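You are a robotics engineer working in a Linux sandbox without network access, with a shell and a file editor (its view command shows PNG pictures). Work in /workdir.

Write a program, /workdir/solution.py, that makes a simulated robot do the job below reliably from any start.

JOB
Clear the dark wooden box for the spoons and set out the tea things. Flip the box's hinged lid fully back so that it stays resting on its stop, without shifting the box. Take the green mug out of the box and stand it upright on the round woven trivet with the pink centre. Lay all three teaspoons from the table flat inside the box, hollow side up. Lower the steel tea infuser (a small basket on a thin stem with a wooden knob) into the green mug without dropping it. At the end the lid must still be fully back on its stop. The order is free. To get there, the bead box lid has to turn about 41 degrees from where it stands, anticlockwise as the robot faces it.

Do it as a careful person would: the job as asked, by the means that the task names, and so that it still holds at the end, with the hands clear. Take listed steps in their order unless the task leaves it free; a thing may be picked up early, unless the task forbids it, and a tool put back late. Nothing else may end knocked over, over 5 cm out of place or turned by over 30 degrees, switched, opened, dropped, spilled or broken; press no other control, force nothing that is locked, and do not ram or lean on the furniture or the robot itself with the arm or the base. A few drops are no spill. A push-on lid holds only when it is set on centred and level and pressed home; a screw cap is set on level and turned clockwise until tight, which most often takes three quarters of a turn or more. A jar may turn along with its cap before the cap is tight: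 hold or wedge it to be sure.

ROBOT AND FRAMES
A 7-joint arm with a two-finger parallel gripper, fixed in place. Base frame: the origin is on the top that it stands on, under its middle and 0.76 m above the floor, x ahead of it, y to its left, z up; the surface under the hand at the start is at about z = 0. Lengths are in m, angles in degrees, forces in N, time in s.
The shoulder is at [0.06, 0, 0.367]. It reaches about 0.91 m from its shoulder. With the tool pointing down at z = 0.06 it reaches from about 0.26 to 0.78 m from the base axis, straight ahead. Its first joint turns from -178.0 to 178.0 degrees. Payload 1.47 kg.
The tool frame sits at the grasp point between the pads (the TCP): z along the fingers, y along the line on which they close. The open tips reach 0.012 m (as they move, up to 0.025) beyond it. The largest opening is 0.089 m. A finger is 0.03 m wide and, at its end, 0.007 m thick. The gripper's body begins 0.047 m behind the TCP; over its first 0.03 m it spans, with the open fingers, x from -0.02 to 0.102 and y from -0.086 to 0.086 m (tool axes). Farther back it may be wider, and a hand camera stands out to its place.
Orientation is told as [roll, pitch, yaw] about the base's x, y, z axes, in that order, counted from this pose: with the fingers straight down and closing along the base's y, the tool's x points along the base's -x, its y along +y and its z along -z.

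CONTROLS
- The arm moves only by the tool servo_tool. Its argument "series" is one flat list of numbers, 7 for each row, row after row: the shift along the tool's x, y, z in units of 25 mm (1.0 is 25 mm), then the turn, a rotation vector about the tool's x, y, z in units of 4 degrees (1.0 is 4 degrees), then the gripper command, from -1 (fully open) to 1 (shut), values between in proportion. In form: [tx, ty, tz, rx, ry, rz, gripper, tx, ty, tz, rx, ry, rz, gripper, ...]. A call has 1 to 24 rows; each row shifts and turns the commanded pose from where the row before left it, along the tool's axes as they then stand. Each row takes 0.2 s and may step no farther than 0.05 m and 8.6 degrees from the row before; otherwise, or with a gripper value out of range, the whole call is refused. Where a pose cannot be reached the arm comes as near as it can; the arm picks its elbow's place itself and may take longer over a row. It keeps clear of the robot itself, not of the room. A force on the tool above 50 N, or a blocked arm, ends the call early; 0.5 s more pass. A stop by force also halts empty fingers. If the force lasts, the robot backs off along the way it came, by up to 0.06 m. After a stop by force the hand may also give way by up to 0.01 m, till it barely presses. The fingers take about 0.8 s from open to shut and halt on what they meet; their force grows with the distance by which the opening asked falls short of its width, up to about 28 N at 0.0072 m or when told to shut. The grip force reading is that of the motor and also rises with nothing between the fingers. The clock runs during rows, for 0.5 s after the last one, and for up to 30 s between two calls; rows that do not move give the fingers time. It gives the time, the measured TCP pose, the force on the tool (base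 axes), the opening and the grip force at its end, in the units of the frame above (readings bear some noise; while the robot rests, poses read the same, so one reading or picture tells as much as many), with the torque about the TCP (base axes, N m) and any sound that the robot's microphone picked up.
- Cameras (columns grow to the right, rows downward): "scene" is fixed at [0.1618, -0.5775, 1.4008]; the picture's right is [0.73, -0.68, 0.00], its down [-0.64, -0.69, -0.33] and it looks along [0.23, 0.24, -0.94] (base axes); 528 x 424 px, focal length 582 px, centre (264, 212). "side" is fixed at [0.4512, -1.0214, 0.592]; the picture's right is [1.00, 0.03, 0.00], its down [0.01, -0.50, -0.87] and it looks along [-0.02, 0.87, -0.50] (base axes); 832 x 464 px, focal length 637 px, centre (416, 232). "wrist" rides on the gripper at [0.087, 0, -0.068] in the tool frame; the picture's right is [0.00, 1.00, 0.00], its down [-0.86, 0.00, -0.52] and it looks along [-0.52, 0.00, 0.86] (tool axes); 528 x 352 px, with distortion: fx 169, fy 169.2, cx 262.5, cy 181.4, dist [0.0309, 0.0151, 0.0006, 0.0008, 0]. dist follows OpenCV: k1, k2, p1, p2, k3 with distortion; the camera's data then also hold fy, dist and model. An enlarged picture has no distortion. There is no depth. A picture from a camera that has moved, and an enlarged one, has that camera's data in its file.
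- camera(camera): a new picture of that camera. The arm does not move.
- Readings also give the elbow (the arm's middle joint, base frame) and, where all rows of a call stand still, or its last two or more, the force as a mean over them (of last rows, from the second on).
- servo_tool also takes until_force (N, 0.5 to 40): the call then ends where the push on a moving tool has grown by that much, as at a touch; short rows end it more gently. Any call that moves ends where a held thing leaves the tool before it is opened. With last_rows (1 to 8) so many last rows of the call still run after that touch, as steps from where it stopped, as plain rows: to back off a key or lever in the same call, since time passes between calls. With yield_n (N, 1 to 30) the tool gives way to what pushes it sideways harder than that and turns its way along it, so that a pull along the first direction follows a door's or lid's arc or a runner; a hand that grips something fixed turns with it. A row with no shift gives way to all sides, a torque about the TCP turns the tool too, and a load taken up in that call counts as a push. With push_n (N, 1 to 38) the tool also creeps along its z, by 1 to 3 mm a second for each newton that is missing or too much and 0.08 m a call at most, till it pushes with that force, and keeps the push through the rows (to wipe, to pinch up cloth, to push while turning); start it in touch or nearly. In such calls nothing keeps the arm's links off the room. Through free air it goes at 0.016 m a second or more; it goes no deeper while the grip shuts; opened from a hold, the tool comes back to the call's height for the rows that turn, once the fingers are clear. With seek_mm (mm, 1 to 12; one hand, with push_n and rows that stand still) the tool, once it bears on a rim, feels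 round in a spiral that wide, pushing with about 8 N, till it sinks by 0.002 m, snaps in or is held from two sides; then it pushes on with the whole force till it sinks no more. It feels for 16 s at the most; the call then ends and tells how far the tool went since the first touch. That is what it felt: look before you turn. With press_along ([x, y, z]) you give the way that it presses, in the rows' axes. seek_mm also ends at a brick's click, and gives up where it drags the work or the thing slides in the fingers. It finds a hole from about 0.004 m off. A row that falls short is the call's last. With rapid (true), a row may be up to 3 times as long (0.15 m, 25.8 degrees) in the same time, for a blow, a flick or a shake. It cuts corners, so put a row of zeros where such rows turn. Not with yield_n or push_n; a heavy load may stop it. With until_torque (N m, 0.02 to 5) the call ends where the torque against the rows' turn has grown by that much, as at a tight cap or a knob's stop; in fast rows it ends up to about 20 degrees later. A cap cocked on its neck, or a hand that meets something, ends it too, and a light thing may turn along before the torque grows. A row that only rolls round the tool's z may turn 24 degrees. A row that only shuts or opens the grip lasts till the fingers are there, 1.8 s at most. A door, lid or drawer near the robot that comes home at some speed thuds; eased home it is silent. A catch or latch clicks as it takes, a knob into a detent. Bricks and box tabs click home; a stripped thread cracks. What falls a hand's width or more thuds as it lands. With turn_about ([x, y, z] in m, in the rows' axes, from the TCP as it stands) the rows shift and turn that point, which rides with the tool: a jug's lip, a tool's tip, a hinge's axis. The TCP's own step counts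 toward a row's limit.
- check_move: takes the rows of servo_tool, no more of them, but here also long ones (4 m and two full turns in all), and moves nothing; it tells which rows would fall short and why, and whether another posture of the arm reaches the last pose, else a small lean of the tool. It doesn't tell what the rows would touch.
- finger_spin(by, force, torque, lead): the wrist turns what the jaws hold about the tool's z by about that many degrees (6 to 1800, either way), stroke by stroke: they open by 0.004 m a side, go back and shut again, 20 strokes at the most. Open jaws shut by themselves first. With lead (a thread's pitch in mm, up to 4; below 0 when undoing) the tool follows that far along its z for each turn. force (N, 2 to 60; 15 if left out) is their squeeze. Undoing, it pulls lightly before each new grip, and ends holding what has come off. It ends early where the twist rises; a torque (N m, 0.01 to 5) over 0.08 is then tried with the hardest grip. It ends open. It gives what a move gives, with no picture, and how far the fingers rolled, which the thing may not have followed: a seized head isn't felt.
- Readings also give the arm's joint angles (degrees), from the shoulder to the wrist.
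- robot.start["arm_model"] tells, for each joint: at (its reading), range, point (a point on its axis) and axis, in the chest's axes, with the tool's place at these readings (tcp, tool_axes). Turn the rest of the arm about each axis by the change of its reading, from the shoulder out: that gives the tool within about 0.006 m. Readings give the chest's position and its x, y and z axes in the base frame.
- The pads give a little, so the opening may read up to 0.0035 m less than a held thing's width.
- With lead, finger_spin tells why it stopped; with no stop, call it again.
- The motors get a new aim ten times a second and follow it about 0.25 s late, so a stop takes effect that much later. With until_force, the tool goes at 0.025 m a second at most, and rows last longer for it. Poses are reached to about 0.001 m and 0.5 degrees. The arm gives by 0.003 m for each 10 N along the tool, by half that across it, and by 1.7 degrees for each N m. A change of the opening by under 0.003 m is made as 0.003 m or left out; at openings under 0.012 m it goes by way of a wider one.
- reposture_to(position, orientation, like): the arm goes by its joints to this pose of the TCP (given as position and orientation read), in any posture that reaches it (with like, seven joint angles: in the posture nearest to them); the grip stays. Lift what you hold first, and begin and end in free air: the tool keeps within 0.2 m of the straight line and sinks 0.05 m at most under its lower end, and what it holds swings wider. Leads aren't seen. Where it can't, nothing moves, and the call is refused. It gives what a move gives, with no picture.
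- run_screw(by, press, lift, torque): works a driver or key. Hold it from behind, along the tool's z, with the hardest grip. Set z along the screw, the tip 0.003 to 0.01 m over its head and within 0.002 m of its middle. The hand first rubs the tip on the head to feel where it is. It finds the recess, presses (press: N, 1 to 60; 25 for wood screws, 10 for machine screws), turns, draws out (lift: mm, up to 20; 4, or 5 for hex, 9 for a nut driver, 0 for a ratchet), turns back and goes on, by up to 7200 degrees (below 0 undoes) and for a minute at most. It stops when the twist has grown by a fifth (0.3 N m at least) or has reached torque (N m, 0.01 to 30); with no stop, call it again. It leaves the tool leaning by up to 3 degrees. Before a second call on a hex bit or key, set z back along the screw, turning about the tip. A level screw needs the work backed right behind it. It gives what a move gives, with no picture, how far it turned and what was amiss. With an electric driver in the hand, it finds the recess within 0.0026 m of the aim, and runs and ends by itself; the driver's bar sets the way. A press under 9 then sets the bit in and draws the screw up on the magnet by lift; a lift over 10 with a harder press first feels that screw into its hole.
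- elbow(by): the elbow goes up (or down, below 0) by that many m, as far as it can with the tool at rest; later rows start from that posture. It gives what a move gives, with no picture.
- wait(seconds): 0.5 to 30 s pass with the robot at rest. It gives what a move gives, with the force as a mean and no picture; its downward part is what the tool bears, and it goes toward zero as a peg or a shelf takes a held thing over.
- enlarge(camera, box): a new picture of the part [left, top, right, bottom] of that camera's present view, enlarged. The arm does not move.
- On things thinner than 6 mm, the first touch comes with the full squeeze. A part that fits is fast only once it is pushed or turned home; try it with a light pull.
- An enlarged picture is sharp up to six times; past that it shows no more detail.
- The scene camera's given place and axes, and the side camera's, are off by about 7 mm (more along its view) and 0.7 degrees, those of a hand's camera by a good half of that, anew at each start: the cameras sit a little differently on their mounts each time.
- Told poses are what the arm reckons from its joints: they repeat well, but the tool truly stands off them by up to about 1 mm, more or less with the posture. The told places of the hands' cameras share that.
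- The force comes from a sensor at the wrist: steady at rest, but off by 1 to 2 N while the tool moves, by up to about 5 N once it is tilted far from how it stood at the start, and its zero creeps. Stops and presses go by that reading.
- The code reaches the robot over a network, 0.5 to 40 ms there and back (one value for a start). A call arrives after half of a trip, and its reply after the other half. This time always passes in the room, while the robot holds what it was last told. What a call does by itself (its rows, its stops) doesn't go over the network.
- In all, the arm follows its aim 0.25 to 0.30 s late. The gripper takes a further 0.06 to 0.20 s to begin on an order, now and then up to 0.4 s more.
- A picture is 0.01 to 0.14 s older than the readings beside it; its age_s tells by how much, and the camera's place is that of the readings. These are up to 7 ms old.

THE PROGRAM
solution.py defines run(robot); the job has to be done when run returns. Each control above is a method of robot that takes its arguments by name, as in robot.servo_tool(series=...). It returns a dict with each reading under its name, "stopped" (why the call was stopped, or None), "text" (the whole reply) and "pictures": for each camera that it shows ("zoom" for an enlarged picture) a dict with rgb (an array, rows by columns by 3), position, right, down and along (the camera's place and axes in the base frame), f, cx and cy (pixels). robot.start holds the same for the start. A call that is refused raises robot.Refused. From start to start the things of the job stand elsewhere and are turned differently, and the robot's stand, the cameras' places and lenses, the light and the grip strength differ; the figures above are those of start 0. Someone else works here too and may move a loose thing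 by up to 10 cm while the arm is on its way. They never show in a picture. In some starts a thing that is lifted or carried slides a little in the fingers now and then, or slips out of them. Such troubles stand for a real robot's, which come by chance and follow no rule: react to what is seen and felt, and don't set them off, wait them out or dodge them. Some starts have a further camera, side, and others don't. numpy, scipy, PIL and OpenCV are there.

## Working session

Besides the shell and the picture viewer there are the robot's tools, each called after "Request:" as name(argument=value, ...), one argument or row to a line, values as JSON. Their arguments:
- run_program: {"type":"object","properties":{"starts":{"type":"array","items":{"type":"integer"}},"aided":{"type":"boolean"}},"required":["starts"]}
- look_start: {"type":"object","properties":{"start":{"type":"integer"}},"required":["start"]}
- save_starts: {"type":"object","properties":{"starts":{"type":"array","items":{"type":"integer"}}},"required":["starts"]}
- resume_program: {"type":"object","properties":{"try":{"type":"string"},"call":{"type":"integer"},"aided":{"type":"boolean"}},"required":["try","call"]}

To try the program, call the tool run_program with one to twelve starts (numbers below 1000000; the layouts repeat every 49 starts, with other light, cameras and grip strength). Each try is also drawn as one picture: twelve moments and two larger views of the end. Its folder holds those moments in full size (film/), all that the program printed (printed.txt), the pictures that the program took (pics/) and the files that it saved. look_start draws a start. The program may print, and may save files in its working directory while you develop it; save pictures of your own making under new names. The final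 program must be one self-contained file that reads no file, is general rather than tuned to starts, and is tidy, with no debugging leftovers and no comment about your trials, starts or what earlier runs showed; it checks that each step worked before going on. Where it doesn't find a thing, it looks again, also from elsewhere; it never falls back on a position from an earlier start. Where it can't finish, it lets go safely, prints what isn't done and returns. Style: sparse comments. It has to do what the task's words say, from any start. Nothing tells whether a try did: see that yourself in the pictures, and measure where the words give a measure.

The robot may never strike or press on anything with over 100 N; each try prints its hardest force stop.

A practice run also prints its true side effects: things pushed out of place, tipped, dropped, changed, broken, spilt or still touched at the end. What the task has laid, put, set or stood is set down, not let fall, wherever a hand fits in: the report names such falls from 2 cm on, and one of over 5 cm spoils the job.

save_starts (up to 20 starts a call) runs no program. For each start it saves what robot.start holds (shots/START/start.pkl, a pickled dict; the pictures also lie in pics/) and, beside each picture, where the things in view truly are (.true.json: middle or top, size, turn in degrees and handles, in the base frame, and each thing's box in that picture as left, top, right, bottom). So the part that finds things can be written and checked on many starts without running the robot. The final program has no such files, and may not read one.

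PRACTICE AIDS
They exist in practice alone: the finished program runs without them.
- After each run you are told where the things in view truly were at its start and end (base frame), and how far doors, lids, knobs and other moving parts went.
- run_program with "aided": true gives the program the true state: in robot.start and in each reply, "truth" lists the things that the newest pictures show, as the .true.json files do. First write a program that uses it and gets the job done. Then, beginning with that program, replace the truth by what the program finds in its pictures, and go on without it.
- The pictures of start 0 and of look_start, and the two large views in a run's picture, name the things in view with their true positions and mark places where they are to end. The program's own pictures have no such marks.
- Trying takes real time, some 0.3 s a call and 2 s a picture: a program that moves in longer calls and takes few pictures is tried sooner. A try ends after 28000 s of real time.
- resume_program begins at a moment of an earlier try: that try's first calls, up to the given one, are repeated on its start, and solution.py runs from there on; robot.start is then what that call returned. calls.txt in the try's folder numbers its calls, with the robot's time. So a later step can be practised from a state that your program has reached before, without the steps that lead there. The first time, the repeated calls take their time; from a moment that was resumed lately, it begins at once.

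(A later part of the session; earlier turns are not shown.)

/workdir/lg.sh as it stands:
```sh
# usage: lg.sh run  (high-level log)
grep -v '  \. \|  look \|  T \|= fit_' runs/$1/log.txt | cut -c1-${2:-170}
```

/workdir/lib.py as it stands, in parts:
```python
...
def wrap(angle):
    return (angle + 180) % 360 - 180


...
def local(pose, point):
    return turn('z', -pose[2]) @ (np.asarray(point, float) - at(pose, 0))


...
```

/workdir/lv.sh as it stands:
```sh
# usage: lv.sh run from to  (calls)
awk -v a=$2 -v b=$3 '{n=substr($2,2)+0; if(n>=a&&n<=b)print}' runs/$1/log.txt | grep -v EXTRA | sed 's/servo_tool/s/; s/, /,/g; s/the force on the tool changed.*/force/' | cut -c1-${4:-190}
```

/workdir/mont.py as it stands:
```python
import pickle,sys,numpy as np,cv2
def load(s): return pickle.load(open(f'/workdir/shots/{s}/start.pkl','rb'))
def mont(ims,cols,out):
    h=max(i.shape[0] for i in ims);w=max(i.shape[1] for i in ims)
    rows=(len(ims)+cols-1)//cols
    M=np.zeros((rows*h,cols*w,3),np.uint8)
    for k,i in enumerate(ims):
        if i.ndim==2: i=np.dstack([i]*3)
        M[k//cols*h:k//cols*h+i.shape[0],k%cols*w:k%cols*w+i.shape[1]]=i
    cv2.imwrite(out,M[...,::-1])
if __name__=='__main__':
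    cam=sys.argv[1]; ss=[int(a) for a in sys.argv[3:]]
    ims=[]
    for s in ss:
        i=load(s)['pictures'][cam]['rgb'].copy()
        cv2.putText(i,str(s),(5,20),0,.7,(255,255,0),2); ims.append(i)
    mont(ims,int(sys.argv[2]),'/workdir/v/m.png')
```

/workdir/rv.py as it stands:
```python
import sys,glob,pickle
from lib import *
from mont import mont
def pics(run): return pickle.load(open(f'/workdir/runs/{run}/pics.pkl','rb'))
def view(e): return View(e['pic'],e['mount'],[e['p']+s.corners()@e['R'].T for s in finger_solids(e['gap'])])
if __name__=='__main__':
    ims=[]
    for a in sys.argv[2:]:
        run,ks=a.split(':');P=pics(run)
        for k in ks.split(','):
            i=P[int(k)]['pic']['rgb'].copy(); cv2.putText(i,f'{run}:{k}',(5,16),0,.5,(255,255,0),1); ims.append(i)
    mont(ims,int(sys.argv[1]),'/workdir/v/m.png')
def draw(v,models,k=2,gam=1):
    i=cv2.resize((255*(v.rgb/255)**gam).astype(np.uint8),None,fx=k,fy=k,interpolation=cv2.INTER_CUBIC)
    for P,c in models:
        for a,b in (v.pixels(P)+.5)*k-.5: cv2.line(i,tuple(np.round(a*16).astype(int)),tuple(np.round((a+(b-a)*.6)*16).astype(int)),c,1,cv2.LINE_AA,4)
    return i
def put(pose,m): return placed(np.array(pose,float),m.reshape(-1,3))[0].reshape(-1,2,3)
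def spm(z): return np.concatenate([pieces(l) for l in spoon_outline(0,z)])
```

```bash
cd /workdir && cat > sp.py <<'E'
from rv import *
# spoon poses in box frame over time
for d in sorted(glob.glob(f'runs/{sys.argv[1]}*')):
    P=pickle.load(open(d+'/pics.pkl','rb')); box=None; last=None; print(d[5:])
    for k,e in enumerate(P):
        T=e['truth'] or []
        for q in T:
            if q['name']=='bead box': box=np.array([*q.get('centre',q.get('top'))[:2],q['yaw']])
        if box is None: continue
        sp=[(*np.round(local(box,q['centre'])*1000,1).tolist(),round(wrap(q['yaw']-box[2])),q['tilt']) for q in T if q['name']=='teaspoon']
        sp=sorted([s for s in sp if abs(s[0])<110 and abs(s[1])<70],key=lambda t:t[1])
        if sp and sp!=last:
            h=np.round(local(box,e['p'])*1000).astype(int).tolist() if any(s[2]>40 for s in sp) else ''
            print('  ',k,sp,h); last=sp
E
python sp.py 013 | cut -c1-170
```

```text
013_start13
   22 [(-22.0, -29.0, 93.0, 179, 3)] [-12, -29, 115]
   23 [(-22.0, -33.0, 13.0, 179, 5)] 
   26 [(-22.0, -33.0, 13.0, 179, 5), (-21.0, 12.0, 93.0, 179, 5)] [-12, 10, 113]
   27 [(-22.0, -33.0, 13.0, 179, 5), (-20.0, 17.0, 13.0, 179, 0)] 
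   30 [(-22.0, -33.0, 13.0, 179, 5), (19.0, -8.0, 93.0, 178, 0), (-20.0, 17.0, 13.0, 179, 0)] [29, -9, 114]
   31 [(-22.0, -33.0, 13.0, 179, 5), (19.0, -9.0, 13.0, 179, 0), (-20.0, 17.0, 13.0, 179, 0)] 
013_start14
   22 [(-20.5, -30.4, 95.0, 179, 3)] [-12, -29, 115]
   23 [(-20.5, -33.2, 13.0, 179, 5)] 
   26 [(-20.5, -33.2, 13.0, 179, 5), (-20.5, 10.6, 95.0, 179, 4)] [-13, 9, 115]
   27 [(-20.5, -33.2, 13.0, 179, 5), (-19.8, 15.6, 13.0, 179, 0)] 
   30 [(-20.5, -33.2, 13.0, 179, 5), (-9.2, -9.2, 92.0, -1, 2), (-19.8, 15.6, 13.0, 179, 0)] [-14, -9, 115]
   31 [(-20.5, -33.2, 13.0, 179, 5), (-14.1, -8.5, 92.0, -2, 2), (-19.8, 15.6, 13.0, 179, 0)] [-19, -9, 115]
   32 [(-20.5, -33.2, 13.0, 179, 5), (-4.2, -7.1, 92.0, -1, 2), (-19.8, 15.6, 13.0, 179, 0)] [-9, -7, 115]
   33 [(-20.5, -37.5, 13.0, -180, 13), (-30.4, -10.6, 13.0, 0, 0), (-19.8, 15.6, 13.0, 179, 0)] 
013_start15
   22 [(21.0, -27.0, 94.0, 0, 2)] [12, -26, 115]
   23 [(22.0, -32.0, 13.0, 0, 0)] 
   26 [(22.0, -32.0, 13.0, 0, 0), (-20.0, 11.0, 94.0, -180, 2)] [-12, 10, 115]
   27 [(22.0, -32.0, 13.0, 0, 0), (-20.0, 17.0, 13.0, -180, 5)] 
   30 [(22.0, -32.0, 13.0, 0, 0), (23.0, -8.0, 94.0, -180, 1), (-20.0, 17.0, 13.0, -180, 5)] [29, -8, 114]
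   31 [(22.0, -34.0, 13.0, 0, 18), (24.0, -8.0, 13.0, -180, 0), (-20.0, 17.0, 13.0, -180, 5)] 
013_start16
   22 [(-20.0, -29.0, 94.0, 179, 3)] [-13, -28, 115]
   23 [(-19.0, -33.0, 13.0, 179, 5)] 
   26 [(-19.0, -33.0, 13.0, 179, 5), (20.0, 12.0, 95.0, -1, 5)] [11, 10, 115]
   27 [(-19.0, -33.0, 13.0, 179, 5), (21.0, 18.0, 13.0, 0, 5)] 
   30 [(-19.0, -33.0, 13.0, 179, 5), (-21.0, -9.0, 93.0, -1, 1), (21.0, 18.0, 13.0, 0, 5)] [-30, -9, 113]
   31 [(-19.0, -33.0, 13.0, 179, 5), (-20.0, -8.0, 13.0, -1, 0), (21.0, 18.0, 13.0, 0, 5)] 
013_start17
   22 [(-19.1, -27.6, 96.0, 179, 2)] [-11, -26, 116]
   23 [(-19.8, -32.5, 13.0, 179, 3)] 
   26 [(-19.8, -32.5, 13.0, 179, 3), (19.8, 9.9, 93.0, -1, 4)] [13, 10, 114]
   27 [(-19.1, -31.8, 13.0, 179, 5), (19.8, 15.6, 13.0, -1, 5)] 
   30 [(-19.1, -31.8, 13.0, 179, 5), (19.8, -8.5, 93.0, 179, 0), (19.8, 15.6, 13.0, -1, 5)] [28, -8, 113]
   31 [(-19.1, -31.8, 13.0, 179, 5), (20.5, -7.8, 13.0, 179, 0), (19.8, 18.4, 13.0, -1, 13)] 
013_start18
   22 [(-21.0, -27.0, 94.0, -180, 4)] [-13, -26, 114]
   23 [(-21.0, -31.0, 13.0, -180, 5)] 
013_start19
   22 [(-18.0, -28.0, 95.0, -180, 3)] [-11, -28, 115]
   23 [(-19.0, -34.0, 13.0, -180, 5)] 
   26 [(-19.0, -34.0, 13.0, -180, 5), (17.0, 11.0, 93.0, -1, 4)] [11, 9, 115]
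   27 [(-19.0, -34.0, 13.0, -180, 5), (18.0, 16.0, 13.0, -1, 5)] 
   30 [(-19.0, -34.0, 13.0, -180, 5), (21.0, -8.0, 94.0, -180, 3), (18.0, 16.0, 13.0, -1, 5)] [27, -9, 114]
   31 [(-19.0, -34.0, 13.0, -180, 5), (22.0, -8.0, 13.0, -180, 5), (18.0, 16.0, 13.0, -1, 5)] 
013_start20
   22 [(-18.4, -28.3, 95.0, 179, 4)] [-13, -27, 115]
   23 [(-17.7, -31.8, 13.0, 179, 5)] 
   26 [(-17.7, -31.8, 13.0, 179, 5), (-19.1, 10.6, 95.0, -180, 3)] [-13, 10, 115]
   27 [(-17.7, -31.8, 13.0, 179, 5), (-18.4, 15.6, 13.0, -180, 0)] 
   30 [(-17.7, -31.8, 13.0, 179, 5), (-20.5, -7.8, 94.0, -1, 1), (-18.4, 15.6, 13.0, -180, 0)] [-27, -8, 114]
   31 [(-17.7, -31.8, 13.0, 179, 5), (-20.5, -7.8, 13.0, -1, 0), (-18.4, 15.6, 13.0, -180, 0)] 
013_start33
   35 [(-17.0, -27.0, 95.0, -178, 20)] [-12, -25, 115]
   36 [(-18.0, -32.0, 13.0, -178, 18)] 
   39 [(-18.0, -32.0, 13.0, -178, 18), (-17.0, 12.0, 95.0, -180, 2)] [-12, 11, 115]
   40 [(-18.0, -32.0, 13.0, -178, 18), (-18.0, 18.0, 13.0, -180, 0)] 
013_start41
   22 [(22.0, -25.0, 96.0, 0, 3)] [12, -23, 116]
   23 [(21.0, -31.0, 13.0, 0, 0)] 
013_start48
   27 [(-21.0, -28.0, 94.0, -179, 9)] [-11, -26, 115]
   28 [(-21.0, -34.0, 13.0, -179, 0)] 
   31 [(-21.0, -34.0, 13.0, -179, 0), (-21.0, 11.0, 94.0, -179, 4)] [-12, 10, 114]
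   32 [(-21.0, -34.0, 13.0, -179, 0), (-20.0, 17.0, 13.0, -180, 0)] 
   35 [(-21.0, -34.0, 13.0, -179, 0), (-20.0, -8.0, 93.0, 0, 3), (-20.0, 17.0, 13.0, -180, 0)] [-28, -8, 114]
   36 [(-21.0, -34.0, 13.0, -179, 0), (-19.0, -6.0, 13.0, 0, 0), (-20.0, 19.0, 13.0, -180, 18)] 
013_start8
   22 [(-19.8, -29.7, 93.0, 179, 3)] [-12, -29, 114]
   23 [(-19.1, -33.2, 13.0, -180, 5)] 
   26 [(-19.1, -33.2, 13.0, -180, 5), (19.8, 11.3, 93.0, 0, 4)] [11, 9, 115]
   27 [(-19.1, -33.2, 13.0, -180, 5), (20.5, 16.3, 13.0, 0, 5)] 
   30 [(-19.1, -33.2, 13.0, -180, 5), (-17.7, -7.8, 94.0, 1, 1), (20.5, 16.3, 13.0, 0, 5)] [-28, -8, 116]
   31 [(-19.1, -33.2, 13.0, -180, 5), (-18.4, -8.5, 13.0, 0, 0), (20.5, 16.3, 13.0, 0, 5)] 
```

```bash
cd /workdir && grep -n "look 2[0-9]\|look 3\|= fit_box\|T bead box \|lay_in" runs/013_start14/log.txt | tail -42 | cut -c1-150; python rv.py 3 013_start14:22,26,30,31,32,33
```

```text
51:  27.8 #30   = fit_box [[0.5467, -0.4436, 315.186] 0.420]
52:  27.8 #30   = fit_box [[0.5467, -0.4435, 315.1591] 0.417]
53:  27.8 #30   = fit_box [[0.5465, -0.4434, 313.4917] 0.364]
54:  27.8 #30   = fit_box [[0.5441, -0.4466, 318.5083] 0.318]
62:  41.9 #36   = fit_box [[0.5443, -0.4456, 314.9269] 0.469]
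94:  56.5 #39   = fit_box [[0.5446, -0.4449, 315.3719] 0.495]
99:  60.4 #42   = fit_box [[0.544, -0.4464, 314.7719] 0.522]
107:  75.7 #50   T bead box lid (0.608, -0.382, 0.132) None None 100.0 
110:  75.7 #50   = fit_box [[0.5446, -0.4452, 314.7719] 0.450]
121:  82.7 #56   = fit_box [[0.5446, -0.4452, 314.7769] 0.457]
152: 119.8 #76   look 20
158: 124.1 #80   look 21
163: 132.6 #84 > lay_in_box
166: 134.9 #86   look 22
167: 134.9 #86   = fit_box [[0.545, -0.4452, 315.0669] 0.452]
179: 151.2 #96   look 23
181: 151.2 #96   = fit_box [[0.5443, -0.4452, 314.5959] 0.450]
188: 154.7 #99   look 24
194: 161.1 #103   look 25
199: 169.6 #107 > lay_in_box
203: 174.5 #109   look 26
204: 174.5 #109   = fit_box [[0.544, -0.446, 315.1649] 0.426]
216: 191.1 #119   look 27
218: 191.1 #119   = fit_box [[0.5428, -0.444, 314.4459] 0.440]
225: 194.8 #122   look 28
231: 199.3 #126   look 29
236: 207.5 #130 > lay_in_box
241: 214.9 #133   look 30
242: 214.9 #133   = fit_box [[0.5392, -0.4402, 314.1099] 0.318]
245: 216.1 #135   look 31
246: 216.1 #135   = fit_box [[0.5324, -0.4304, 314.7409] 0.326]
249: 217.3 #137   look 32
250: 217.3 #137   = fit_box [[0.5351, -0.4384, 315.3409] 0.326]
264: 233.9 #147   look 33
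266: 233.9 #147   = fit_box [[0.5452, -0.4464, 315.1909] 0.363]
273: 236.8 #150   look 34
277: 239.0 #153   look 35
283: 242.6 #157   look 36
290: 255.0 #163   look 37
303: 272.0 #173   look 38
308: 274.2 #176   look 39
310: 274.2 #176   = fit_box [[0.5449, -0.4452, 314.814] 0.461]
```

View /workdir/v/m.png

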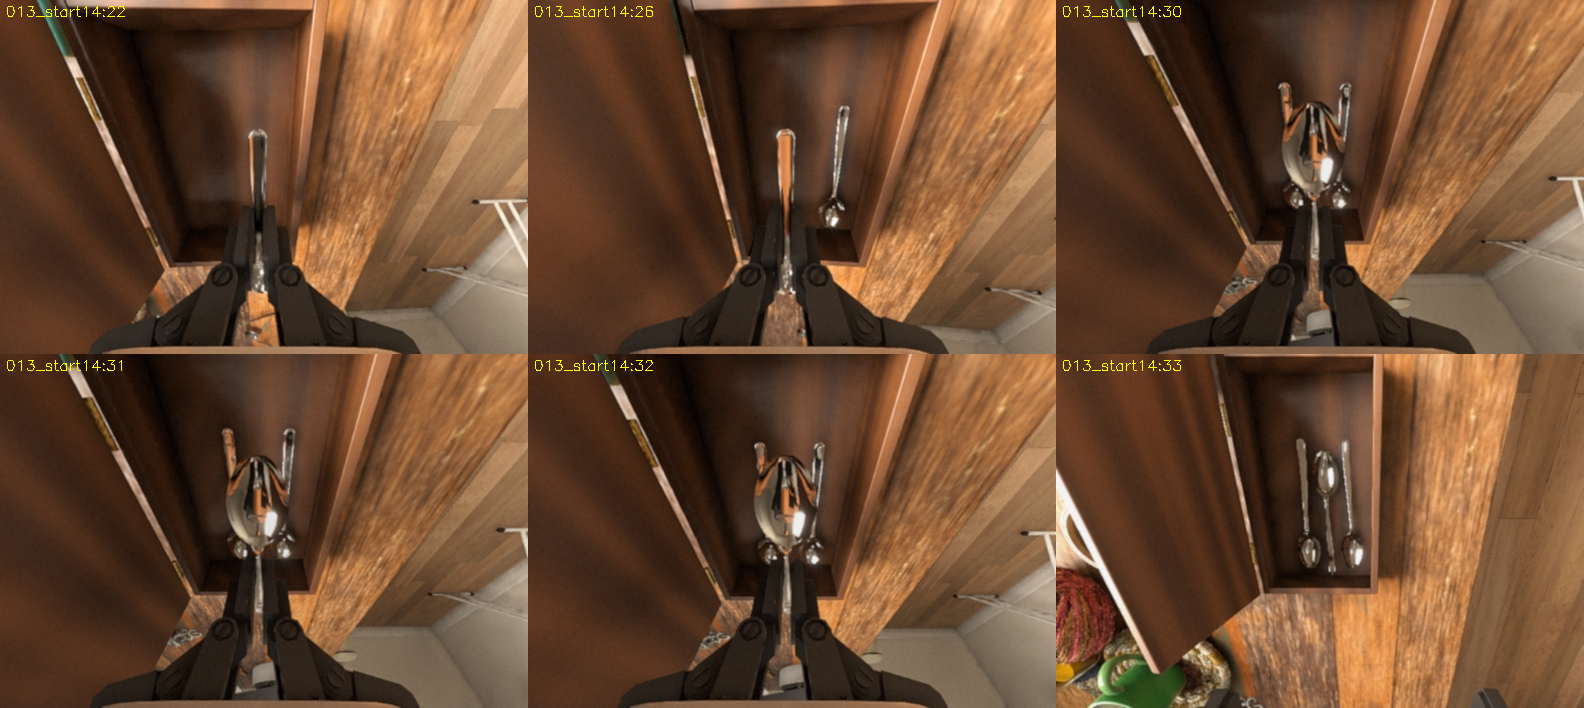

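```bash
cd /workdir && for f in t14.py t15.py t16.py lay.py base.py; do echo "## $f"; cat $f; done | cut -c1-220
```

```text
## t14.py
from fake import *
solids=wall_solids()+[lid_solid(100)]
for y in (-0.04,-0.035,-0.033,0.016,0.022):
    print(y,[round(1000*approach_clearance(handle_grasp(np.array([0.016,y,0]),BOX_FLOOR,-0.008,0,0,r*np.sign(y),0.013,0.003),0.08,hand_points(0.013),solids),1) for r in (0,3,4)])
rng=np.random.default_rng(0)
from collections import Counter
C=Counter()
for t in range(60):
    j=Job(Fake('009_start40')) if t==0 else j
    j.box=np.array([0.7,0.07,0]); j.lid=100; j.laid=[]; o=[]
    for k in range(3):
        flip=rng.choice([0,180]); tilt=rng.choice([0,0,0,0,10,-10,20,-20]); along=rng.choice([-0.008,-0.008,-0.024,0.004])
        r=j.spoon_slot(flip,tilt,along)
        if r is None: C['none',int(tilt),float(along)]+=1; continue
        sp=r[0]; o.append(round((sp[1]-0.07)*1000)); j.laid.append(sp+rng.normal(0,1,3)*[.003,.0015,2])
    C[tuple(o)]+=1
print(C)
## t15.py
from rv import *
ims=[]
for d in sorted(glob.glob('runs/010*'))[:6]+['runs/009_start35','runs/009_start24','runs/008_start0']:
    P=pics(d[5:]+'/../'+d[5:]) if 0 else pickle.load(open(d+'/pics.pkl','rb'))
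    tr=[q for e in P[:12] for q in e['truth'] if q['name']=='round weaving'][0]
    pose=np.array([*tr['centre'][:2],tr['yaw']])
    V=[view(dict(e,mount=P[13]['mount'])) for e in P[:12]]
    room=bare_table(V,plane((0.4,-0.1),0.65,0.002,0))
    u=arc(1,1,0,count=61)[:-1]
    out=[]
    for rs in ((0.11,0.125,0.14),(0.13,0.15,0.17),(0.11,0.13,0.15,0.17,0.19)):
        b=sample(room.astype(np.float32),(np.array([at(pose,0)+r*u for r in rs])[...,:2]-(0.4,-0.1)+0.65)/0.002).mean(0)
        dd=turn('z',-pose[2])@-(u*b[:,None]).mean(0); out.append((round(np.degrees(np.arctan2(dd[1],dd[0]))),round(float(np.linalg.norm(dd)),2)))
    print(d[5:],out,round(bearing(pose)-pose[2]))
## t16.py
from rv import *
for run in sorted(glob.glob('runs/010*')):
    run=run[5:]; P=pics(run); L=open(f'runs/{run}/log.txt').read().split('\n')
    i=[k for k,l in enumerate(L) if '> move_mug' in l][0]
    ks=[int(l.split()[-1]) for l in L[i:] if '  look ' in l][:4]
    tr=[q for e in P[:12] for q in e['truth'] if q['name']=='round weaving'][0]; c=at(tr['centre'],TRIVET_TOP)
    a=view(P[ks[0]]); e=P[ks[3]]
    m=[q for q in e['truth'] if q['name']=='mug'][0]
    load=skin(mug_solids(at(e['p'],m['yaw']),e['p'][2]-0.076))
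    o=[]
    for d in ((0,0),(.01,0),(0,.02),(-.02,0),(0,-.04),(.06,0)):
        b=View(e['pic'],e['mount'],[e['p']+s.corners()@e['R'].T for s in finger_solids(e['gap'])]+[load]); b.eye=b.eye+at(d,0)
        o.append(round(likeness(a,b,c,0.085),2))
    print(run,*o)
## lay.py
import json,glob,numpy as np
from base import Rz
def layout(s):
    T={}
    for f in glob.glob(f'/workdir/shots/{s}/pics/*.true.json'):
        for t in json.load(open(f))['things']: T[(t['name'],tuple(t.get('centre',t.get('top'))))]=t
    T=list(T.values())
    lid=[t for t in T if t['name']=='bead box lid'][0]; yaw=np.degrees(np.arctan2(-lid['axis'][1],-lid['axis'][0])); B=Rz(yaw)
    O=np.array([*lid['pivot'][:2],0])-B@[0,0.072,0]
    return T,O,yaw
## base.py
import time, pickle
import numpy as np
import cv2
from scipy.spatial.transform import Rotation as Rot
DOWN = np.diag([-1.0, 1.0, -1.0])
def rot(rpy): return Rot.from_euler('xyz', rpy, degrees=True).as_matrix() @ DOWN
def rpy(R): return Rot.from_matrix(R @ DOWN).as_euler('xyz', degrees=True)
def Rz(a): return Rot.from_euler('z', a, degrees=True).as_matrix()
def aim(heading, tilt=0, roll=0):
    return Rot.from_euler('ZYX', [heading, -tilt, roll], degrees=True).as_matrix() @ np.diag([1.0,-1.0,-1.0])
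class Arm:
    def __init__(s, robot):
        s.robot=robot; s.grip=-1.0; s.take(robot.start); s.n=0
    def take(s,r):
        s.r=r; s.p=np.array(r['position'],float); s.R=rot(r['orientation']); return r
    def rows(s,p,R,step=0.04,turn=8.0,grip=None):
        g=s.grip if grip is None else grip
        p=np.array(p,float)
        rv=Rot.from_matrix(s.R.T@R).as_rotvec()
        n=int(max(1,np.ceil(np.linalg.norm(p-s.p)/step),np.ceil(np.degrees(np.linalg.norm(rv))/turn)))
        out=[];Rc=s.R
        for i in range(n):
            out.append([*(Rc.T@(p-s.p)/n/0.025),*(np.degrees(rv)/n/4),g]); Rc=Rc@Rot.from_rotvec(rv/n).as_matrix()
        return out
    def go(s,p,R=None,step=0.04,turn=8.0,grip=None,**k):
        R=s.R if R is None else R
        if grip is not None: s.grip=grip
        rows=s.rows(p,R,step,turn)
        for i in range(0,len(rows),24):
            t=time.time()
            r=s.take(s.robot.servo_tool(series=[float(x) for row in rows[i:i+24] for x in row],**k))
            print('go',np.round(p,4),'err',np.round((s.p-p)*1000,1),np.round(np.degrees(Rot.from_matrix(R.T@s.R).magnitude()),2),r['stopped'],'F',r['force'],'q',r['joint angles'],'gap',r['finger_gap'],'clk',r['clock'],li
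            if r['stopped']: break
        return r
    def still(s,grip=None,n=1):
        if grip is not None: s.grip=grip
        r=s.take(s.robot.servo_tool(series=[0,0,0,0,0,0,s.grip]*n))
        print('still',s.grip,r['position'],r['stopped'],'F',r['force'],r['wrist_torque'],'gap',r['finger_gap'],r['grasp_force'],'clk',r['clock'])
        return r
    def save(s,r,name):
        pickle.dump(dict(r),open(f'{s.n:02d}_{name}.pkl','wb')); s.n+=1
        return r
def project(c,P):
    d=np.asarray(P,float)-c['position']
    z=d@c['along']; x=d@c['right']/z; y=d@c['down']/z
    if c.get('dist') is not None:
        k1,k2,p1,p2,k3=c['dist']; r2=x*x+y*y; k=1+r2*(k1+r2*(k2+r2*k3))
        x,y=x*k+2*p1*x*y+p2*(r2+2*x*x), y*k+p1*(r2+2*y*y)+2*p2*x*y
    return np.stack([c['cx']+c['f']*x,c['cy']+c.get('fy',c['f'])*y],-1)
def boxof(c,P,r):
    u=project(c,np.asarray(P)+r*np.array([[i,j,k] for i in(-1,1) for j in (-1,1) for k in (-.5,.5)]))
    h,w=c['rgb'].shape[:2]
    return [int(max(0,u[:,0].min())),int(max(0,u[:,1].min())),int(min(w,u[:,0].max())),int(min(h,u[:,1].max()))]
SH=np.array([0.06,0.0])
def wrap(a): return (a+180)%360-180
def azim(p): return np.degrees(np.arctan2(p[1]-SH[1],p[0]-SH[0]))
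def gcmd(gap): return float(np.clip(1-2*gap/0.0888,-1,1))
class Arm2(Arm):
    def path(s,poses,**k):
        rows=[];p0,R0=s.p,s.R
        for p,R in poses:
            rows.append([*(R0.T@(p-p0)/0.025),*(np.degrees(Rot.from_matrix(R0.T@R).as_rotvec())/4),s.grip]); p0,R0=p,R
        for i in range(0,len(rows),24):
            r=s.take(s.robot.servo_tool(series=[float(x) for row in rows[i:i+24] for x in row],**k))
            if r['stopped']: break
        print('path',np.round(p,4),'err',np.round((s.p-p)*1000,1),np.round(np.degrees(Rot.from_matrix(R.T@s.R).magnitude()),2),r['stopped'],'F',r['force'],'q',r['joint angles'],'gap',r['finger_gap'],'clk',r['clock'])
        return r
    def swing(s,p,R,step=0.04):
        def polar(p,R):
            az=azim(p); e=Rot.from_matrix(Rz(-az)@R@np.diag([1.,-1,-1])).as_euler('ZYX',degrees=True)
            return np.array([np.hypot(*(p[:2]-SH)),az,p[2],*e])
        p=np.array(p,float);a,b=polar(s.p,s.R),polar(p,R)
        def at(t):
            r,az,z,*e=a+(b-a)*t
            return np.array([SH[0]+r*np.cos(np.radians(az)),r*np.sin(np.radians(az)),z]),Rz(az)@Rot.from_euler('ZYX',e,degrees=True).as_matrix()@np.diag([1.,-1,-1])
        n=1
        while True:
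            P=[at(t) for t in np.linspace(0,1,n+1)]
            if all(np.linalg.norm(u[0]-v[0])<step and np.degrees(Rot.from_matrix(u[1].T@v[1]).magnitude())<8 for u,v in zip(P,P[1:])): break
            n+=1
        return s.path(P[1:])
    def pic(s,cam,name=None):
        r=s.robot.camera(camera=cam)
        if name: s.save(r,name)
        s.last=r
        return r['pictures'][cam]
    def zoom(s,cam,P,rad,name):
        c=s.pic(cam) if cam=='wrist' or cam not in s.robot.start['pictures'] else s.robot.start['pictures'][cam]
        try: s.save(s.robot.enlarge(camera=cam,box=boxof(c,P,rad)),name)
        except s.robot.Refused as e: print('refused',e)
def things(r):
    T=r['truth']
    return T['things'] if isinstance(T,dict) else T
```

```bash
cd /workdir && sh lg.sh 013_start33 150 | sed -n 30,200p | grep -v "find_mug\|likeness\|find_trivet"; sh lg.sh 013_start41 150 | tail -22
```

```text
  52.9 #40 > pick
  72.8 #49 > set_down
  85.1 #58   = find_infusers [[[0.4798, -0.0002, 0.0] 0.901] [[0.3725, -0.0358, 0.0] 0.406] [[0.3912, 0.0628, 0.0] 0.276] [[0.609, 0.0217, 0.0] 0.054]
  85.1 #58 > move_spoon
  89.9 #61   = find_spoons [[[0.5911, 0.173, 2.3719] 0.672] [[0.4688, 0.2446, 174.0] 0.437] [[0.5086, 0.3748, 160.5] 0.365] [[0.6013, 0.2821, 17.6901]
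  89.9 #62 > pick
 102.2 #69 !! the grip missed
 102.2 #69 > recover
 103.8 #70 > move_spoon
 111.0 #75   = find_spoons [[[0.5907, 0.1726, 2.5083] 0.582] [[0.4719, 0.2436, 176.3182] 0.476] [[0.508, 0.3745, 160.1901] 0.396] [[0.4312, 0.2758, 15
 114.8 #78   = find_spoons [[[0.591, 0.1702, 0.1901] 0.643] [[0.4738, 0.2396, 179.8719] 0.406] [[0.6196, 0.2924, -154.0] 0.394] [[0.5963, 0.3354, -26.
 114.8 #79 > pick
 127.3 #86 !! the grip missed
 127.3 #86 > recover
 128.8 #87 > move_spoon
 136.5 #92   = find_spoons [[[0.5911, 0.1709, 3.1281] 0.579] [[0.4627, 0.2443, 174.5083] 0.425] [[0.4819, 0.3434, -164.1281] 0.351] [[0.5929, 0.3238, 
 138.7 #95   = find_spoons [[[0.5911, 0.1687, 0.5] 0.615] [[0.6169, 0.2916, -154.3719] 0.359] [[0.4789, 0.3477, -167.3099] 0.330] [[0.4072, 0.1167, 53
 141.3 #98   = find_spoons [[[0.592, 0.171, 2.0] 0.549] [[0.5296, 0.2449, 174.0] 0.445] [[0.4761, 0.3044, 143.8182] 0.385] [[0.5983, 0.2837, 19.5] 0.3
 144.2 #101   = find_spoons [[[0.4011, 0.1077, -123.5] 0.941] [[0.5938, 0.1716, -176.8719] 0.439] [[0.4734, 0.2409, 177.3182] 0.411] [[0.4242, 0.398, 
 144.2 #102 > pick
 156.6 #109 !! the grip missed
 156.6 #109 > recover
 158.1 #110 > open_lid
 185.2 #126 > move_mug
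 190.0 #132 > pick
 209.6 #141 > set_down
 222.3 #149 > move_spoon
 224.6 #152   = find_spoons [[[0.3926, -0.0713, 135.8719] 1.043] [[0.3388, 0.0509, -124.1281] 1.009] [[0.3908, 0.2417, 176.1818] 0.446] [[0.3991, 0.28
 224.6 #153 > pick
 237.2 #160 > lay_in_box
 244.4 #163 > set_down
 260.2 #172   = find_spoons [[[0.6796, 0.0389, -177.6281] 0.817] [[0.6629, 0.1545, -174.0] 0.476] [[0.5174, 0.0865, -4.5] 0.326] [[0.5168, 0.1274, -7.
 260.2 #172   laid ['[-0.0198, -0.0328, -177.2839]']
 260.2 #172 > move_spoon
 263.4 #175   = find_spoons [[[0.3924, -0.0697, 134.0] 0.890] [[0.2332, -0.0989, 176.8719] 0.312] [[0.2956, 0.0649, -1.0] 0.240] [[0.1963, -0.1416, -1
 263.4 #176 > pick
 275.8 #183 > lay_in_box
 285.6 #187 > set_down
 301.3 #196   = find_spoons [[[0.6824, 0.0877, -178.0] 0.848] [[0.6809, 0.0394, -177.8017] 0.785] [[0.6077, 0.1597, 173.3182] 0.441] [[0.5169, 0.1278,
 301.3 #196   laid ['[-0.0164, 0.016, -178.036]', '[-0.0184, -0.0321, -177.2785]']
 301.3 #196 > move_spoon
 303.7 #199   = find_spoons [[[0.6759, 0.0896, 178.8802] 0.708] [[0.6769, 0.0378, -177.3099] 0.688] [[0.6528, 0.1465, -179.1901] 0.368] [[0.597, 0.111
 306.2 #202   = find_spoons [[[0.6845, 0.0397, -177.0] 0.692] [[0.6792, 0.0896, 178.8802] 0.676] [[0.4432, 0.2389, 1.0083] 0.435] [[0.5311, 0.2909, -1
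 310.3 #205   = find_spoons [[[0.6779, 0.0887, -179.5] 0.653] [[0.6783, 0.0387, -179.1901] 0.650] [[0.5912, 0.1718, 4.1901] 0.609] [[0.534, 0.24, 176.
 312.8 #208   = find_spoons [[[0.6759, 0.0902, -179.8719] 0.809] [[0.6807, 0.0401, -179.3636] 0.770] [[0.6092, 0.1668, 177.6901] 0.555] [[0.5452, 0.00
 340.9 #238   = find_spoons [[[0.4705, 0.2452, 176.5] 0.469] [[0.0579, 0.391, 178.3099] 0.339] [[0.4299, -0.0113, 25.0] 0.337] [[0.0236, 0.372, 172.56
 340.9 #238   = find_spoons [[[0.3973, 0.2841, -40.8719] 0.422] [[0.5192, 0.1691, -5.0083] 0.373] [[0.4364, -0.0269, 4.1901] 0.355] [[0.4675, 0.3034, 
 340.9 #238   = find_spoons [[[0.4975, 0.2349, -179.5] 0.390] [[0.391, 0.2446, 171.5083] 0.350] [[0.5301, -0.0178, 158.0] 0.325] [[0.5043, 0.16, 13.93
 340.9 #238   = find_spoons [[[0.3957, 0.2374, 1.6901] 0.424] [[0.3925, 0.2602, 158.5083] 0.349] [[0.5276, 0.0501, -156.6901] 0.330] [[0.2322, -0.1028
 340.9 #238   = find_spoons [[[0.1296, -0.1454, -130.6818] 0.310] [[0.4345, -0.03, 25.0] 0.291] [[0.446, 0.049, -23.0165] 0.288] [[0.1753, -0.2238, -6
 340.9 #238   = find_spoons [[[0.7668, -0.1686, -18.8182] 0.164] [[0.6948, -0.266, -6.3099] 0.153] [[0.5703, -0.262, -178.5083] 0.112] [[0.551, -0.466
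 340.9 #238   = find_spoons [[[0.6803, 0.0934, 176.6364] 0.973] [[0.6832, 0.0412, 180.6901] 0.874] [[0.6894, 0.1847, -178.3099] 0.600] [[0.6462, 0.065
 340.9 #238   = find_spoons [[[0.6849, 0.0395, -176.6736] 0.822] [[0.679, 0.091, -179.562] 0.815] [[0.9043, 0.1987, 20.6281] 0.430] [[0.6247, 0.2974, 
 340.9 #238   = find_spoons [[[0.6816, 0.038, -175.1281] 0.754] [[0.5925, 0.1709, 3.5] 0.566] [[0.8545, 0.1757, 171.1281] 0.440] [[0.4323, 0.3794, -27
 340.9 #238   = find_spoons [[[0.5952, 0.1702, -1.3182] 0.569] [[0.4671, 0.3307, -23.1983] 0.435] [[0.6041, 0.2848, 21.6901] 0.417] [[0.291, 0.4479, -
 340.9 #238 !! no loose spoon was found
 340.9 #238 Traceback (most recent call last):
  File "solution.py", line 1330, in attempt
    step()
    ~~~~^^
  File "solution.py", line 1213, in lay_spoon
    self.move_spoon(self.loose[0] if self.loose else self.box)
    ~~~~~~~~~~~~~~~^^^^^^^^^^^^^^^^^^^^^^^^^^^^^^^^^^^^^^^^^^^
  File "solution.py", line 1415, in w
    r = fn(*a, **k)
  File "solution.py", line 1149, in move_spoon
    spoon = self.find_spoon(near)
  File "solution.py", line 955, in find_spoon
    raise Setback('no loose spoon was found')
<run_path>.Setback: no loose spoon was found

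During handling of the above exception, another exception occurred:

Traceback (most recent call last):
  File "solution.py", line 1436, in run
    try: _run(_Robot(robot))
         ~~~~^^^^^^^^^^^^^^^
  File "solution.py", line 1353, in run
    job.attempt('the job', job.work)
    ~~~~~~~~~~~^^^^^^^^^^^^^^^^^^^^^
  File "solution.py", line 1330, in attempt
    step()
    ~~~~^^
  File "solution.py", line 1348, in work
    self.attempt(name, step)
    ~~~~~~~~~~~~^^^^^^^^^^^^
  File "solution.py", line 1333, in attempt
    self.recover()
    ~~~~~~~~~~~~^^
  File "solution.py", line 1428, in rc
    _pk.dump(({k: v for k, v in s.__dict__.items() if k != 'arm'}, {k: v for k, v in s.arm.__dict__.items() if k != 'robot'}), open(f"state{_state['n'
    ~~~~~~~~^^^^^^^^^^^^^^^^^^^^^^^^^^^^^^^^^^^^^^^^^^^^^^^^^^^^^^^^^^^^^^^^^^^^^^^^^^^^^^^^^^^^^^^^^^^^^^^^^^^^^^^^^^^^^^^^^^^^^^^^^^^^^^^^^^^^^^^^^^
_pickle.PicklingError: Can't pickle <class '<run_path>.View'>: import of module '<run_path>' failed


Traceback (most recent call last):
  File "solution.py", line 1436, in run
    try: _run(_Robot(robot))
         ~~~~^^^^^^^^^^^^^^^
  File "solution.py", line 1353, in run
    job.attempt('the job', job.work)
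    ~~~~~~~~~~~^^^^^^^^^^^^^^^^^^^^^
  File "solution.py", line 1330, in attempt
    step()
    ~~~~^^
  File "solution.py", line 1348, in work
    self.attempt(name, step)
    ~~~~~~~~~~~~^^^^^^^^^^^^
  File "solution.py", line 1333, in attempt
    self.recover()
    ~~~~~~~~~~~~^^
  File "solution.py", line 1428, in rc
    _pk.dump(({k: v for k, v in s.__dict__.items() if k != 'arm'}, {k: v for k, v in s.arm.__dict__.items() if k != 'robot'}), open(f"state{_state['n'
    ~~~~~~~~^^^^^^^^^^^^^^^^^^^^^^^^^^^^^^^^^^^^^^^^^^^^^^^^^^^^^^^^^^^^^^^^^^^^^^^^^^^^^^^^^^^^^^^^^^^^^^^^^^^^^^^^^^^^^^^^^^^^^^^^^^^^^^^^^^^^^^^^^^
_pickle.PicklingError: Can't pickle <class '<run_path>.View'>: import of module '<run_path>' failed
```

```bash
cd /workdir && sh lv.sh 013_start33 61 70 170; sh lv.sh 013_start33 101 110 170; echo; sh lv.sh 013_start41 172 200 230 | tail -22
```

```text
  89.9 #61   look 15
  89.9 #61   = find_spoons [[[0.5911,0.173,2.3719] 0.672] [[0.4688,0.2446,174.0] 0.437] [[0.5086,0.3748,160.5] 0.365] [[0.6013,0.2821,17.6901] 0.344] [[0.4317,0.2763,159.
  89.9 #62   . check_move every row is in reach
  89.9 #62 > pick
  92.2 #63   . s 2  [0.5556,0.2699,0.2999] [0.2,0.2,-151.3] F [0.5,0.0,0.2] [-0.01,0.07,0.0] gap 0.0301 q [28.8,19.2,-0.2,96.7,-0.2,63.9,0.0]    1.0s
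  94.8 #64   . s 10  [0.5315,0.1707,0.1075] [0.0,19.7,-177.6] F [0.2,0.4,0.3] [-0.05,0.05,-0.01] gap 0.0301 q [37.0,24.4,-16.4,137.2,-9.6,0.8,30.2]    1.9s
  94.8 #65   look 16
  98.4 #66   . s 15 4 [0.5582,0.1716,0.037] [0.3,20.1,-177.5] F [0.1,-0.2,0.3] [0.03,0.04,0.01] gap 0.0301 q [32.9,39.6,-13.2,128.5,-8.2,-6.1,30.0]    2.6s
  99.6 #67   . s 3 4 [0.5598,0.171,0.0316] [-0.5,20.0,-177.8] F [0.2,-0.1,0.3] [-0.02,0.03,-0.01] gap 0.0301 q [31.1,40.5,-11.8,127.9,-8.5,-6.8,29.6]    0.8s
 100.9 #68   . s 2  [0.5594,0.1714,0.0325] [-0.5,20.0,-177.8] F [0.4,-0.3,2.7] [0.04,0.01,0.0] gap 0.0 q [31.3,40.4,-11.9,128.1,-8.4,-6.8,29.7]    1.4s
 102.2 #69   . s 2  [0.5595,0.1713,0.0316] [-0.5,20.0,-177.8] F [0.1,-0.1,0.1] [0.01,0.03,0.0] gap 0.0301 q [31.3,40.5,-11.9,128.0,-8.4,-6.9,29.7]    2.3s
 102.2 #69 !! the grip missed
 102.2 #69 > recover
 103.8 #70   . s 5  [0.5383,0.17,0.0884] [-0.5,20.0,-177.8] F [0.3,0.0,0.0] [-0.01,0.06,-0.01] gap 0.0301 q [34.8,28.5,-14.6,135.5,-8.6,-2.2,29.4]    1.0s
 103.8 #70 > move_spoon
 144.2 #101   look 23
 144.2 #101   = find_spoons [[[0.4011,0.1077,-123.5] 0.941] [[0.5938,0.1716,-176.8719] 0.439] [[0.4734,0.2409,177.3182] 0.411] [[0.4242,0.398,-158.3182] 0.348] [[0.5179,-
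 144.2 #102   . check_move every row is in reach
 144.2 #102 > pick
 146.3 #103   . s 2  [0.468,0.1315,0.2995] [-0.1,0.0,-162.4] F [-0.2,0.0,0.4] [-0.01,-0.04,0.0] gap 0.0304 q [23.8,-6.0,-5.8,128.3,-0.6,57.7,0.8]    1.1s
 148.8 #104   . s 9  [0.4051,0.1139,0.1076] [0.0,0.1,-123.5] F [0.1,-0.2,0.3] [0.03,0.01,0.0] gap 0.0304 q [23.2,8.7,-4.5,151.1,2.2,20.2,-39.9]    1.9s
 148.8 #105   look 24
 152.3 #106   . s 15 4 [0.4053,0.1139,0.0342] [0.0,0.1,-123.5] F [0.2,0.3,0.3] [-0.04,0.04,0.0] gap 0.0304 q [18.2,24.5,0.1,148.7,0.4,6.7,-38.6]    5.4s
 153.7 #107   . s 4 4 [0.4055,0.1145,0.0279] [0.0,-0.3,-123.5] F [0.0,-0.3,0.1] [0.04,-0.01,0.0] gap 0.0304 q [19.1,26.0,-0.6,147.9,0.1,6.4,-38.0]    1.6s
 155.0 #108   . s 2  [0.4055,0.1145,0.0279] [0.0,-0.3,-123.5] F [-0.1,-0.1,0.1] [0.01,-0.01,0.0] gap 0.0 q [19.1,26.0,-0.6,147.9,0.1,6.4,-38.0]    1.5s
 156.6 #109   . s 2  [0.4055,0.1145,0.0279] [0.0,-0.3,-123.5] F [-0.1,0.0,0.2] [0.0,-0.01,0.0] gap 0.0301 q [19.1,26.0,-0.6,147.9,0.1,6.4,-38.0]    2.0s
 156.6 #109 !! the grip missed
 156.6 #109 > recover
 158.1 #110   . s 5  [0.4052,0.1144,0.0879] [0.0,-0.4,-123.5] F [-0.1,0.0,0.1] [-0.01,0.0,-0.01] gap 0.0301 q [19.1,12.9,-0.6,150.5,-0.4,16.9,-37.7]    1.9s
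 158.1 #110 > open_lid
```

```bash
cd /workdir && grep -n "!!" runs/013_start41/log.txt runs/013_start18/log.txt | cut -c1-300; grep -B9 -m1 "!!" runs/013_start41/log.txt | grep -v "  T " | cut -c1-330; grep -B9 -m1 "!!" runs/013_start18/log.txt | cut -c1-230
```

```text
runs/013_start41/log.txt:195: 157.5 #102 !! the arm fell short of its aim
runs/013_start18/log.txt:194: 168.8 #107 !! the grip missed
 151.1 #97   . reposture_to 0  [0.3296, 0.0028, 0.3002] [-0.1, 0.0, -179.3] F [0.2, 0.2, 0.0] [-0.03, 0.04, 0.0] gap 0.0888 q [1.4, -40.1, -0.9, 155.7, -0.5, 64.4, 0.3]    28.9s
 151.9 #98   . servo_tool 1  [0.3301, 0.003, 0.3004] [-0.1, -0.1, -179.3] F [0.4, 0.3, 0.1] [-0.04, 0.05, 0.0] gap 0.0888 q [1.5, -39.9, -0.8, 155.5, -0.5, 64.5, 0.3]    8.1s
 151.9 #99   look 24
 151.9 #99   = find_spoons [[[0.2256, 0.0005, -133.6901] 0.984] [[0.2644, 0.2067, -5.4835] 0.375] [[0.2286, -0.0934, -176.5537] 0.331] [[0.0902, 0.0678, -73.1818] 0.257] [[0.2647, 0.0774, 181.3719] 0.228]]
 151.9 #100   . check_move every row is in reach
 151.9 #100 > pick
 153.9 #101   . servo_tool 2  [0.33, 0.003, 0.3002] [0.1, 0.0, -179.3] F [0.4, 0.2, 0.0] [-0.02, 0.07, 0.01] gap 0.03 q [1.4, -40.0, -0.6, 155.6, -0.6, 64.4, 0.5]    15.8s
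 157.5 #102   . servo_tool 10  [0.2377, 0.007, 0.121] [-0.1, 0.2, -136.7] F [0.6, 0.1, 0.1] [-0.02, 0.1, 0.01] gap 0.03 q [44.7, -71.2, -81.7, 181.1, -82.0, 70.8, 2.6]    38.7s
 157.5 #102   . EXTRA {'out of reach, approached as far as the arm can': "row 9 (row 9: the arm would meet the robot's body; short by 0.008 m and 2.0 degrees)"}
 157.5 #102 !! the arm fell short of its aim
 155.5 #100   . check_move every row is in reach
 155.5 #100 > pick
 157.5 #101   . servo_tool 2  [0.3114, -0.0988, 0.3] [0.1, -0.2, 158.5] F [0.2, -0.2, -0.1] [0.04, 0.03, 0.0] gap 0.0295 q [-20.6, -39.8, -0.7, 155.5, -0.6, 64.5, 0.7]    13.3s
 161.3 #102   . servo_tool 16  [0.2655, -0.0892, 0.108] [0.1, 0.4, 84.1] F [0.2, 0.0, 0.4] [0.02, 0.03, 0.01] gap 0.0295 q [-34.8, -14.0, 16.7, 178.0, 13.1, 15.8, 64.7]    35.9s
 161.3 #103   look 25
 164.9 #104   . servo_tool 15 4 [0.2656, -0.0886, 0.034] [-0.3, -0.2, 84.2] F [0.1, 0.0, -0.4] [0.01, 0.03, 0.0] gap 0.0295 q [-16.0, 17.8, -14.2, 173.1, -23.5, -11.5, 89.3]    33.5s
 166.2 #105   . servo_tool 4 4 [0.2646, -0.0888, 0.0281] [0.2, 0.1, 84.1] F [0.1, 0.0, -0.2] [0.01, 0.02, 0.0] gap 0.0295 q [-15.0, 20.0, -14.5, 172.4, -22.5, -12.5, 89.2]    12.8s
 167.5 #106   . servo_tool 2  [0.2646, -0.0888, 0.028] [0.2, 0.1, 84.1] F [0.6, 0.1, 0.0] [0.0, 0.09, 0.0] gap 0.0 q [-14.9, 20.0, -14.5, 172.4, -22.5, -12.6, 89.3]    14.4s
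 168.8 #107   . servo_tool 2  [0.2646, -0.0887, 0.028] [0.2, 0.1, 84.1] F [0.2, -0.1, 0.1] [0.03, 0.04, 0.0] gap 0.0301 q [-14.9, 20.0, -14.5, 172.4, -22.5, -12.6, 89.2]    13.1s
 168.8 #107 !! the grip missed
```

```bash
cd /workdir && ls runs/013_start18 runs/013_start18/film; grep -n "T teaspoon\|look 2[3-9]\|find_spoons" runs/013_start18/log.txt | tail -14 | cut -c1-170; grep -n "T teaspoon\|look 2[3-9]\|look 3[0-3]" runs/013_start33/log.txt | cut -c1-170 | head -30; python rv.py 2 013_start18:24,25 013_start33:23,24
```

```text
runs/013_start18:
calls.txt
err.txt
film
film.png
log.txt
pics
pics.pkl
printed.txt
solution.py
state107.pkl

runs/013_start18/film:
00_0s.png
01_11s.png
02_23s.png
03_43s.png
04_64s.png
05_76s.png
06_87s.png
07_102s.png
08_117s.png
09_140s.png
10_158s.png
11_169s.png
65:  43.3 #36   = find_spoons [[[0.605, -0.0933, 161.6281] 0.847] [[0.6491, 0.1221, -87.8099] 0.285] [[0.7885, -0.0229, 42.9835] 0.200]]
66:  43.3 #36   = find_spoons [[[0.6046, -0.0932, 164.8099] 1.004] [[0.5877, 0.1404, -163.5] 0.454] [[0.7058, 0.068, 34.0] 0.424] [[0.9904, 0.2393, -147.5] 0.351] [[0.692
67:  43.3 #36   = find_spoons [[[0.4966, 0.1488, -32.8099] 0.882] [[0.466, 0.4254, 127.1281] 0.423] [[0.8568, 0.2323, -4.8719] 0.400] [[0.8537, 0.1759, 168.5] 0.384] [[0.
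68:  43.3 #36   = find_spoons [[[0.5174, 0.246, 174.0] 0.492] [[0.6049, 0.2856, 19.8802] 0.403] [[0.5065, 0.4517, 163.1901] 0.403] [[0.7239, 0.4735, -161.0] 0.395] [[0.87
69:  43.3 #36   = find_spoons [[[0.2652, -0.0802, 84.1818] 0.944] [[0.4988, 0.1458, -30.9917] 0.874] [[0.6026, -0.094, 165.6901] 0.858] [[0.6785, 0.049, 138.062] 0.433] [
70:  43.3 #36   = find_spoons [[[0.6057, -0.0946, 162.0] 0.983] [[0.2659, -0.0813, 84.5] 0.949] [[0.2222, -0.0706, -150.7438] 0.390] [[0.7834, 0.0909, 32.1901] 0.334] [[0
148: 119.9 #76   = find_spoons [[[0.6067, -0.0937, 163.5083] 1.036] [[0.4963, 0.1478, -28.8099] 0.607] [[0.6638, 0.0338, -178.8182] 0.419] [[0.5201, 0.0802, -15.5] 0.233]
160: 135.8 #86   T teaspoon (0.679, 0.043, 0.094) 180.0 4  [0.086, 0.102]
173: 152.1 #96   T teaspoon (0.679, 0.039, 0.013) 180.0 5  [0.005, 0.021]
174: 152.1 #96   look 23
178: 152.1 #96   = find_spoons [[[0.6707, 0.0386, -177.5537] 0.837] [[0.7053, 0.1553, -174.6818] 0.612] [[0.5159, 0.1417, -24.1818] 0.402] [[0.7478, -0.0611, 6.3099] 0.20
183: 155.5 #99   look 24
184: 155.5 #99   = find_spoons [[[0.2658, -0.081, 84.1281] 0.935] [[0.2217, -0.071, -151.6736] 0.319] [[0.0925, 0.0574, -75.1281] 0.284] [[0.3154, 0.0683, 2.8802] 0.250] 
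189: 161.3 #103   look 25
6:   4.4 #3   T teaspoon (0.403, 0.109, 0.007) -123.0 0  [0.0, 0.014]
8:   4.4 #3   T teaspoon (0.393, -0.072, 0.007) 134.0 0  [0.0, 0.014]
9:   4.4 #3   T teaspoon (0.59, 0.174, 0.007) 6.0 0  [0.0, 0.014]
134: 111.0 #75   T teaspoon (0.591, 0.172, 0.007) 6.0 18  [-0.004, 0.019]
158: 136.5 #92   T teaspoon (0.591, 0.171, 0.007) 6.0 18  [-0.004, 0.019]
171: 144.2 #101   look 23
177: 148.8 #105   look 24
190: 166.2 #115   T teaspoon (0.341, 0.052, 0.007) -123.0 18  [-0.004, 0.019]
191: 166.2 #115   look 25
197: 170.2 #118   look 26
207: 185.2 #126   look 27
214: 187.8 #129   look 28
218: 190.0 #132   look 29
225: 193.4 #134   look 30
234: 209.6 #141   look 31
246: 222.3 #149   look 32
251: 224.6 #152   look 33
264: 243.2 #162   T teaspoon (0.683, 0.043, 0.095) -178.0 20  [0.083, 0.107]
277: 260.2 #172   T teaspoon (0.682, 0.038, 0.013) -178.0 18  [0.002, 0.025]
301: 284.5 #186   T teaspoon (0.683, 0.082, 0.095) -180.0 2  [0.087, 0.102]
314: 301.3 #196   T teaspoon (0.682, 0.088, 0.013) -180.0 0  [0.006, 0.02]
```

View /workdir/v/m.png

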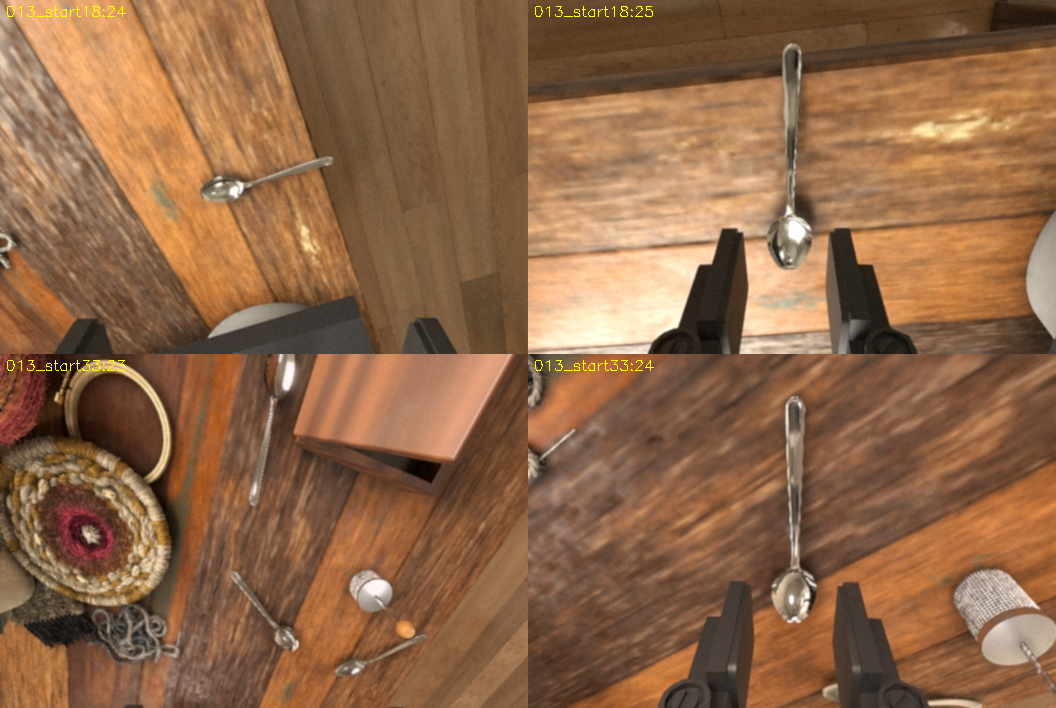

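```bash
cd /workdir && python -c "
import cv2,numpy as np
a=[cv2.imread('runs/013_start18/film/'+f) for f in ('10_158s.png','11_169s.png')]
print(a[0].shape); cv2.imwrite('v/m.png',np.hstack(a))"
```

```text
(400, 640, 3)
```

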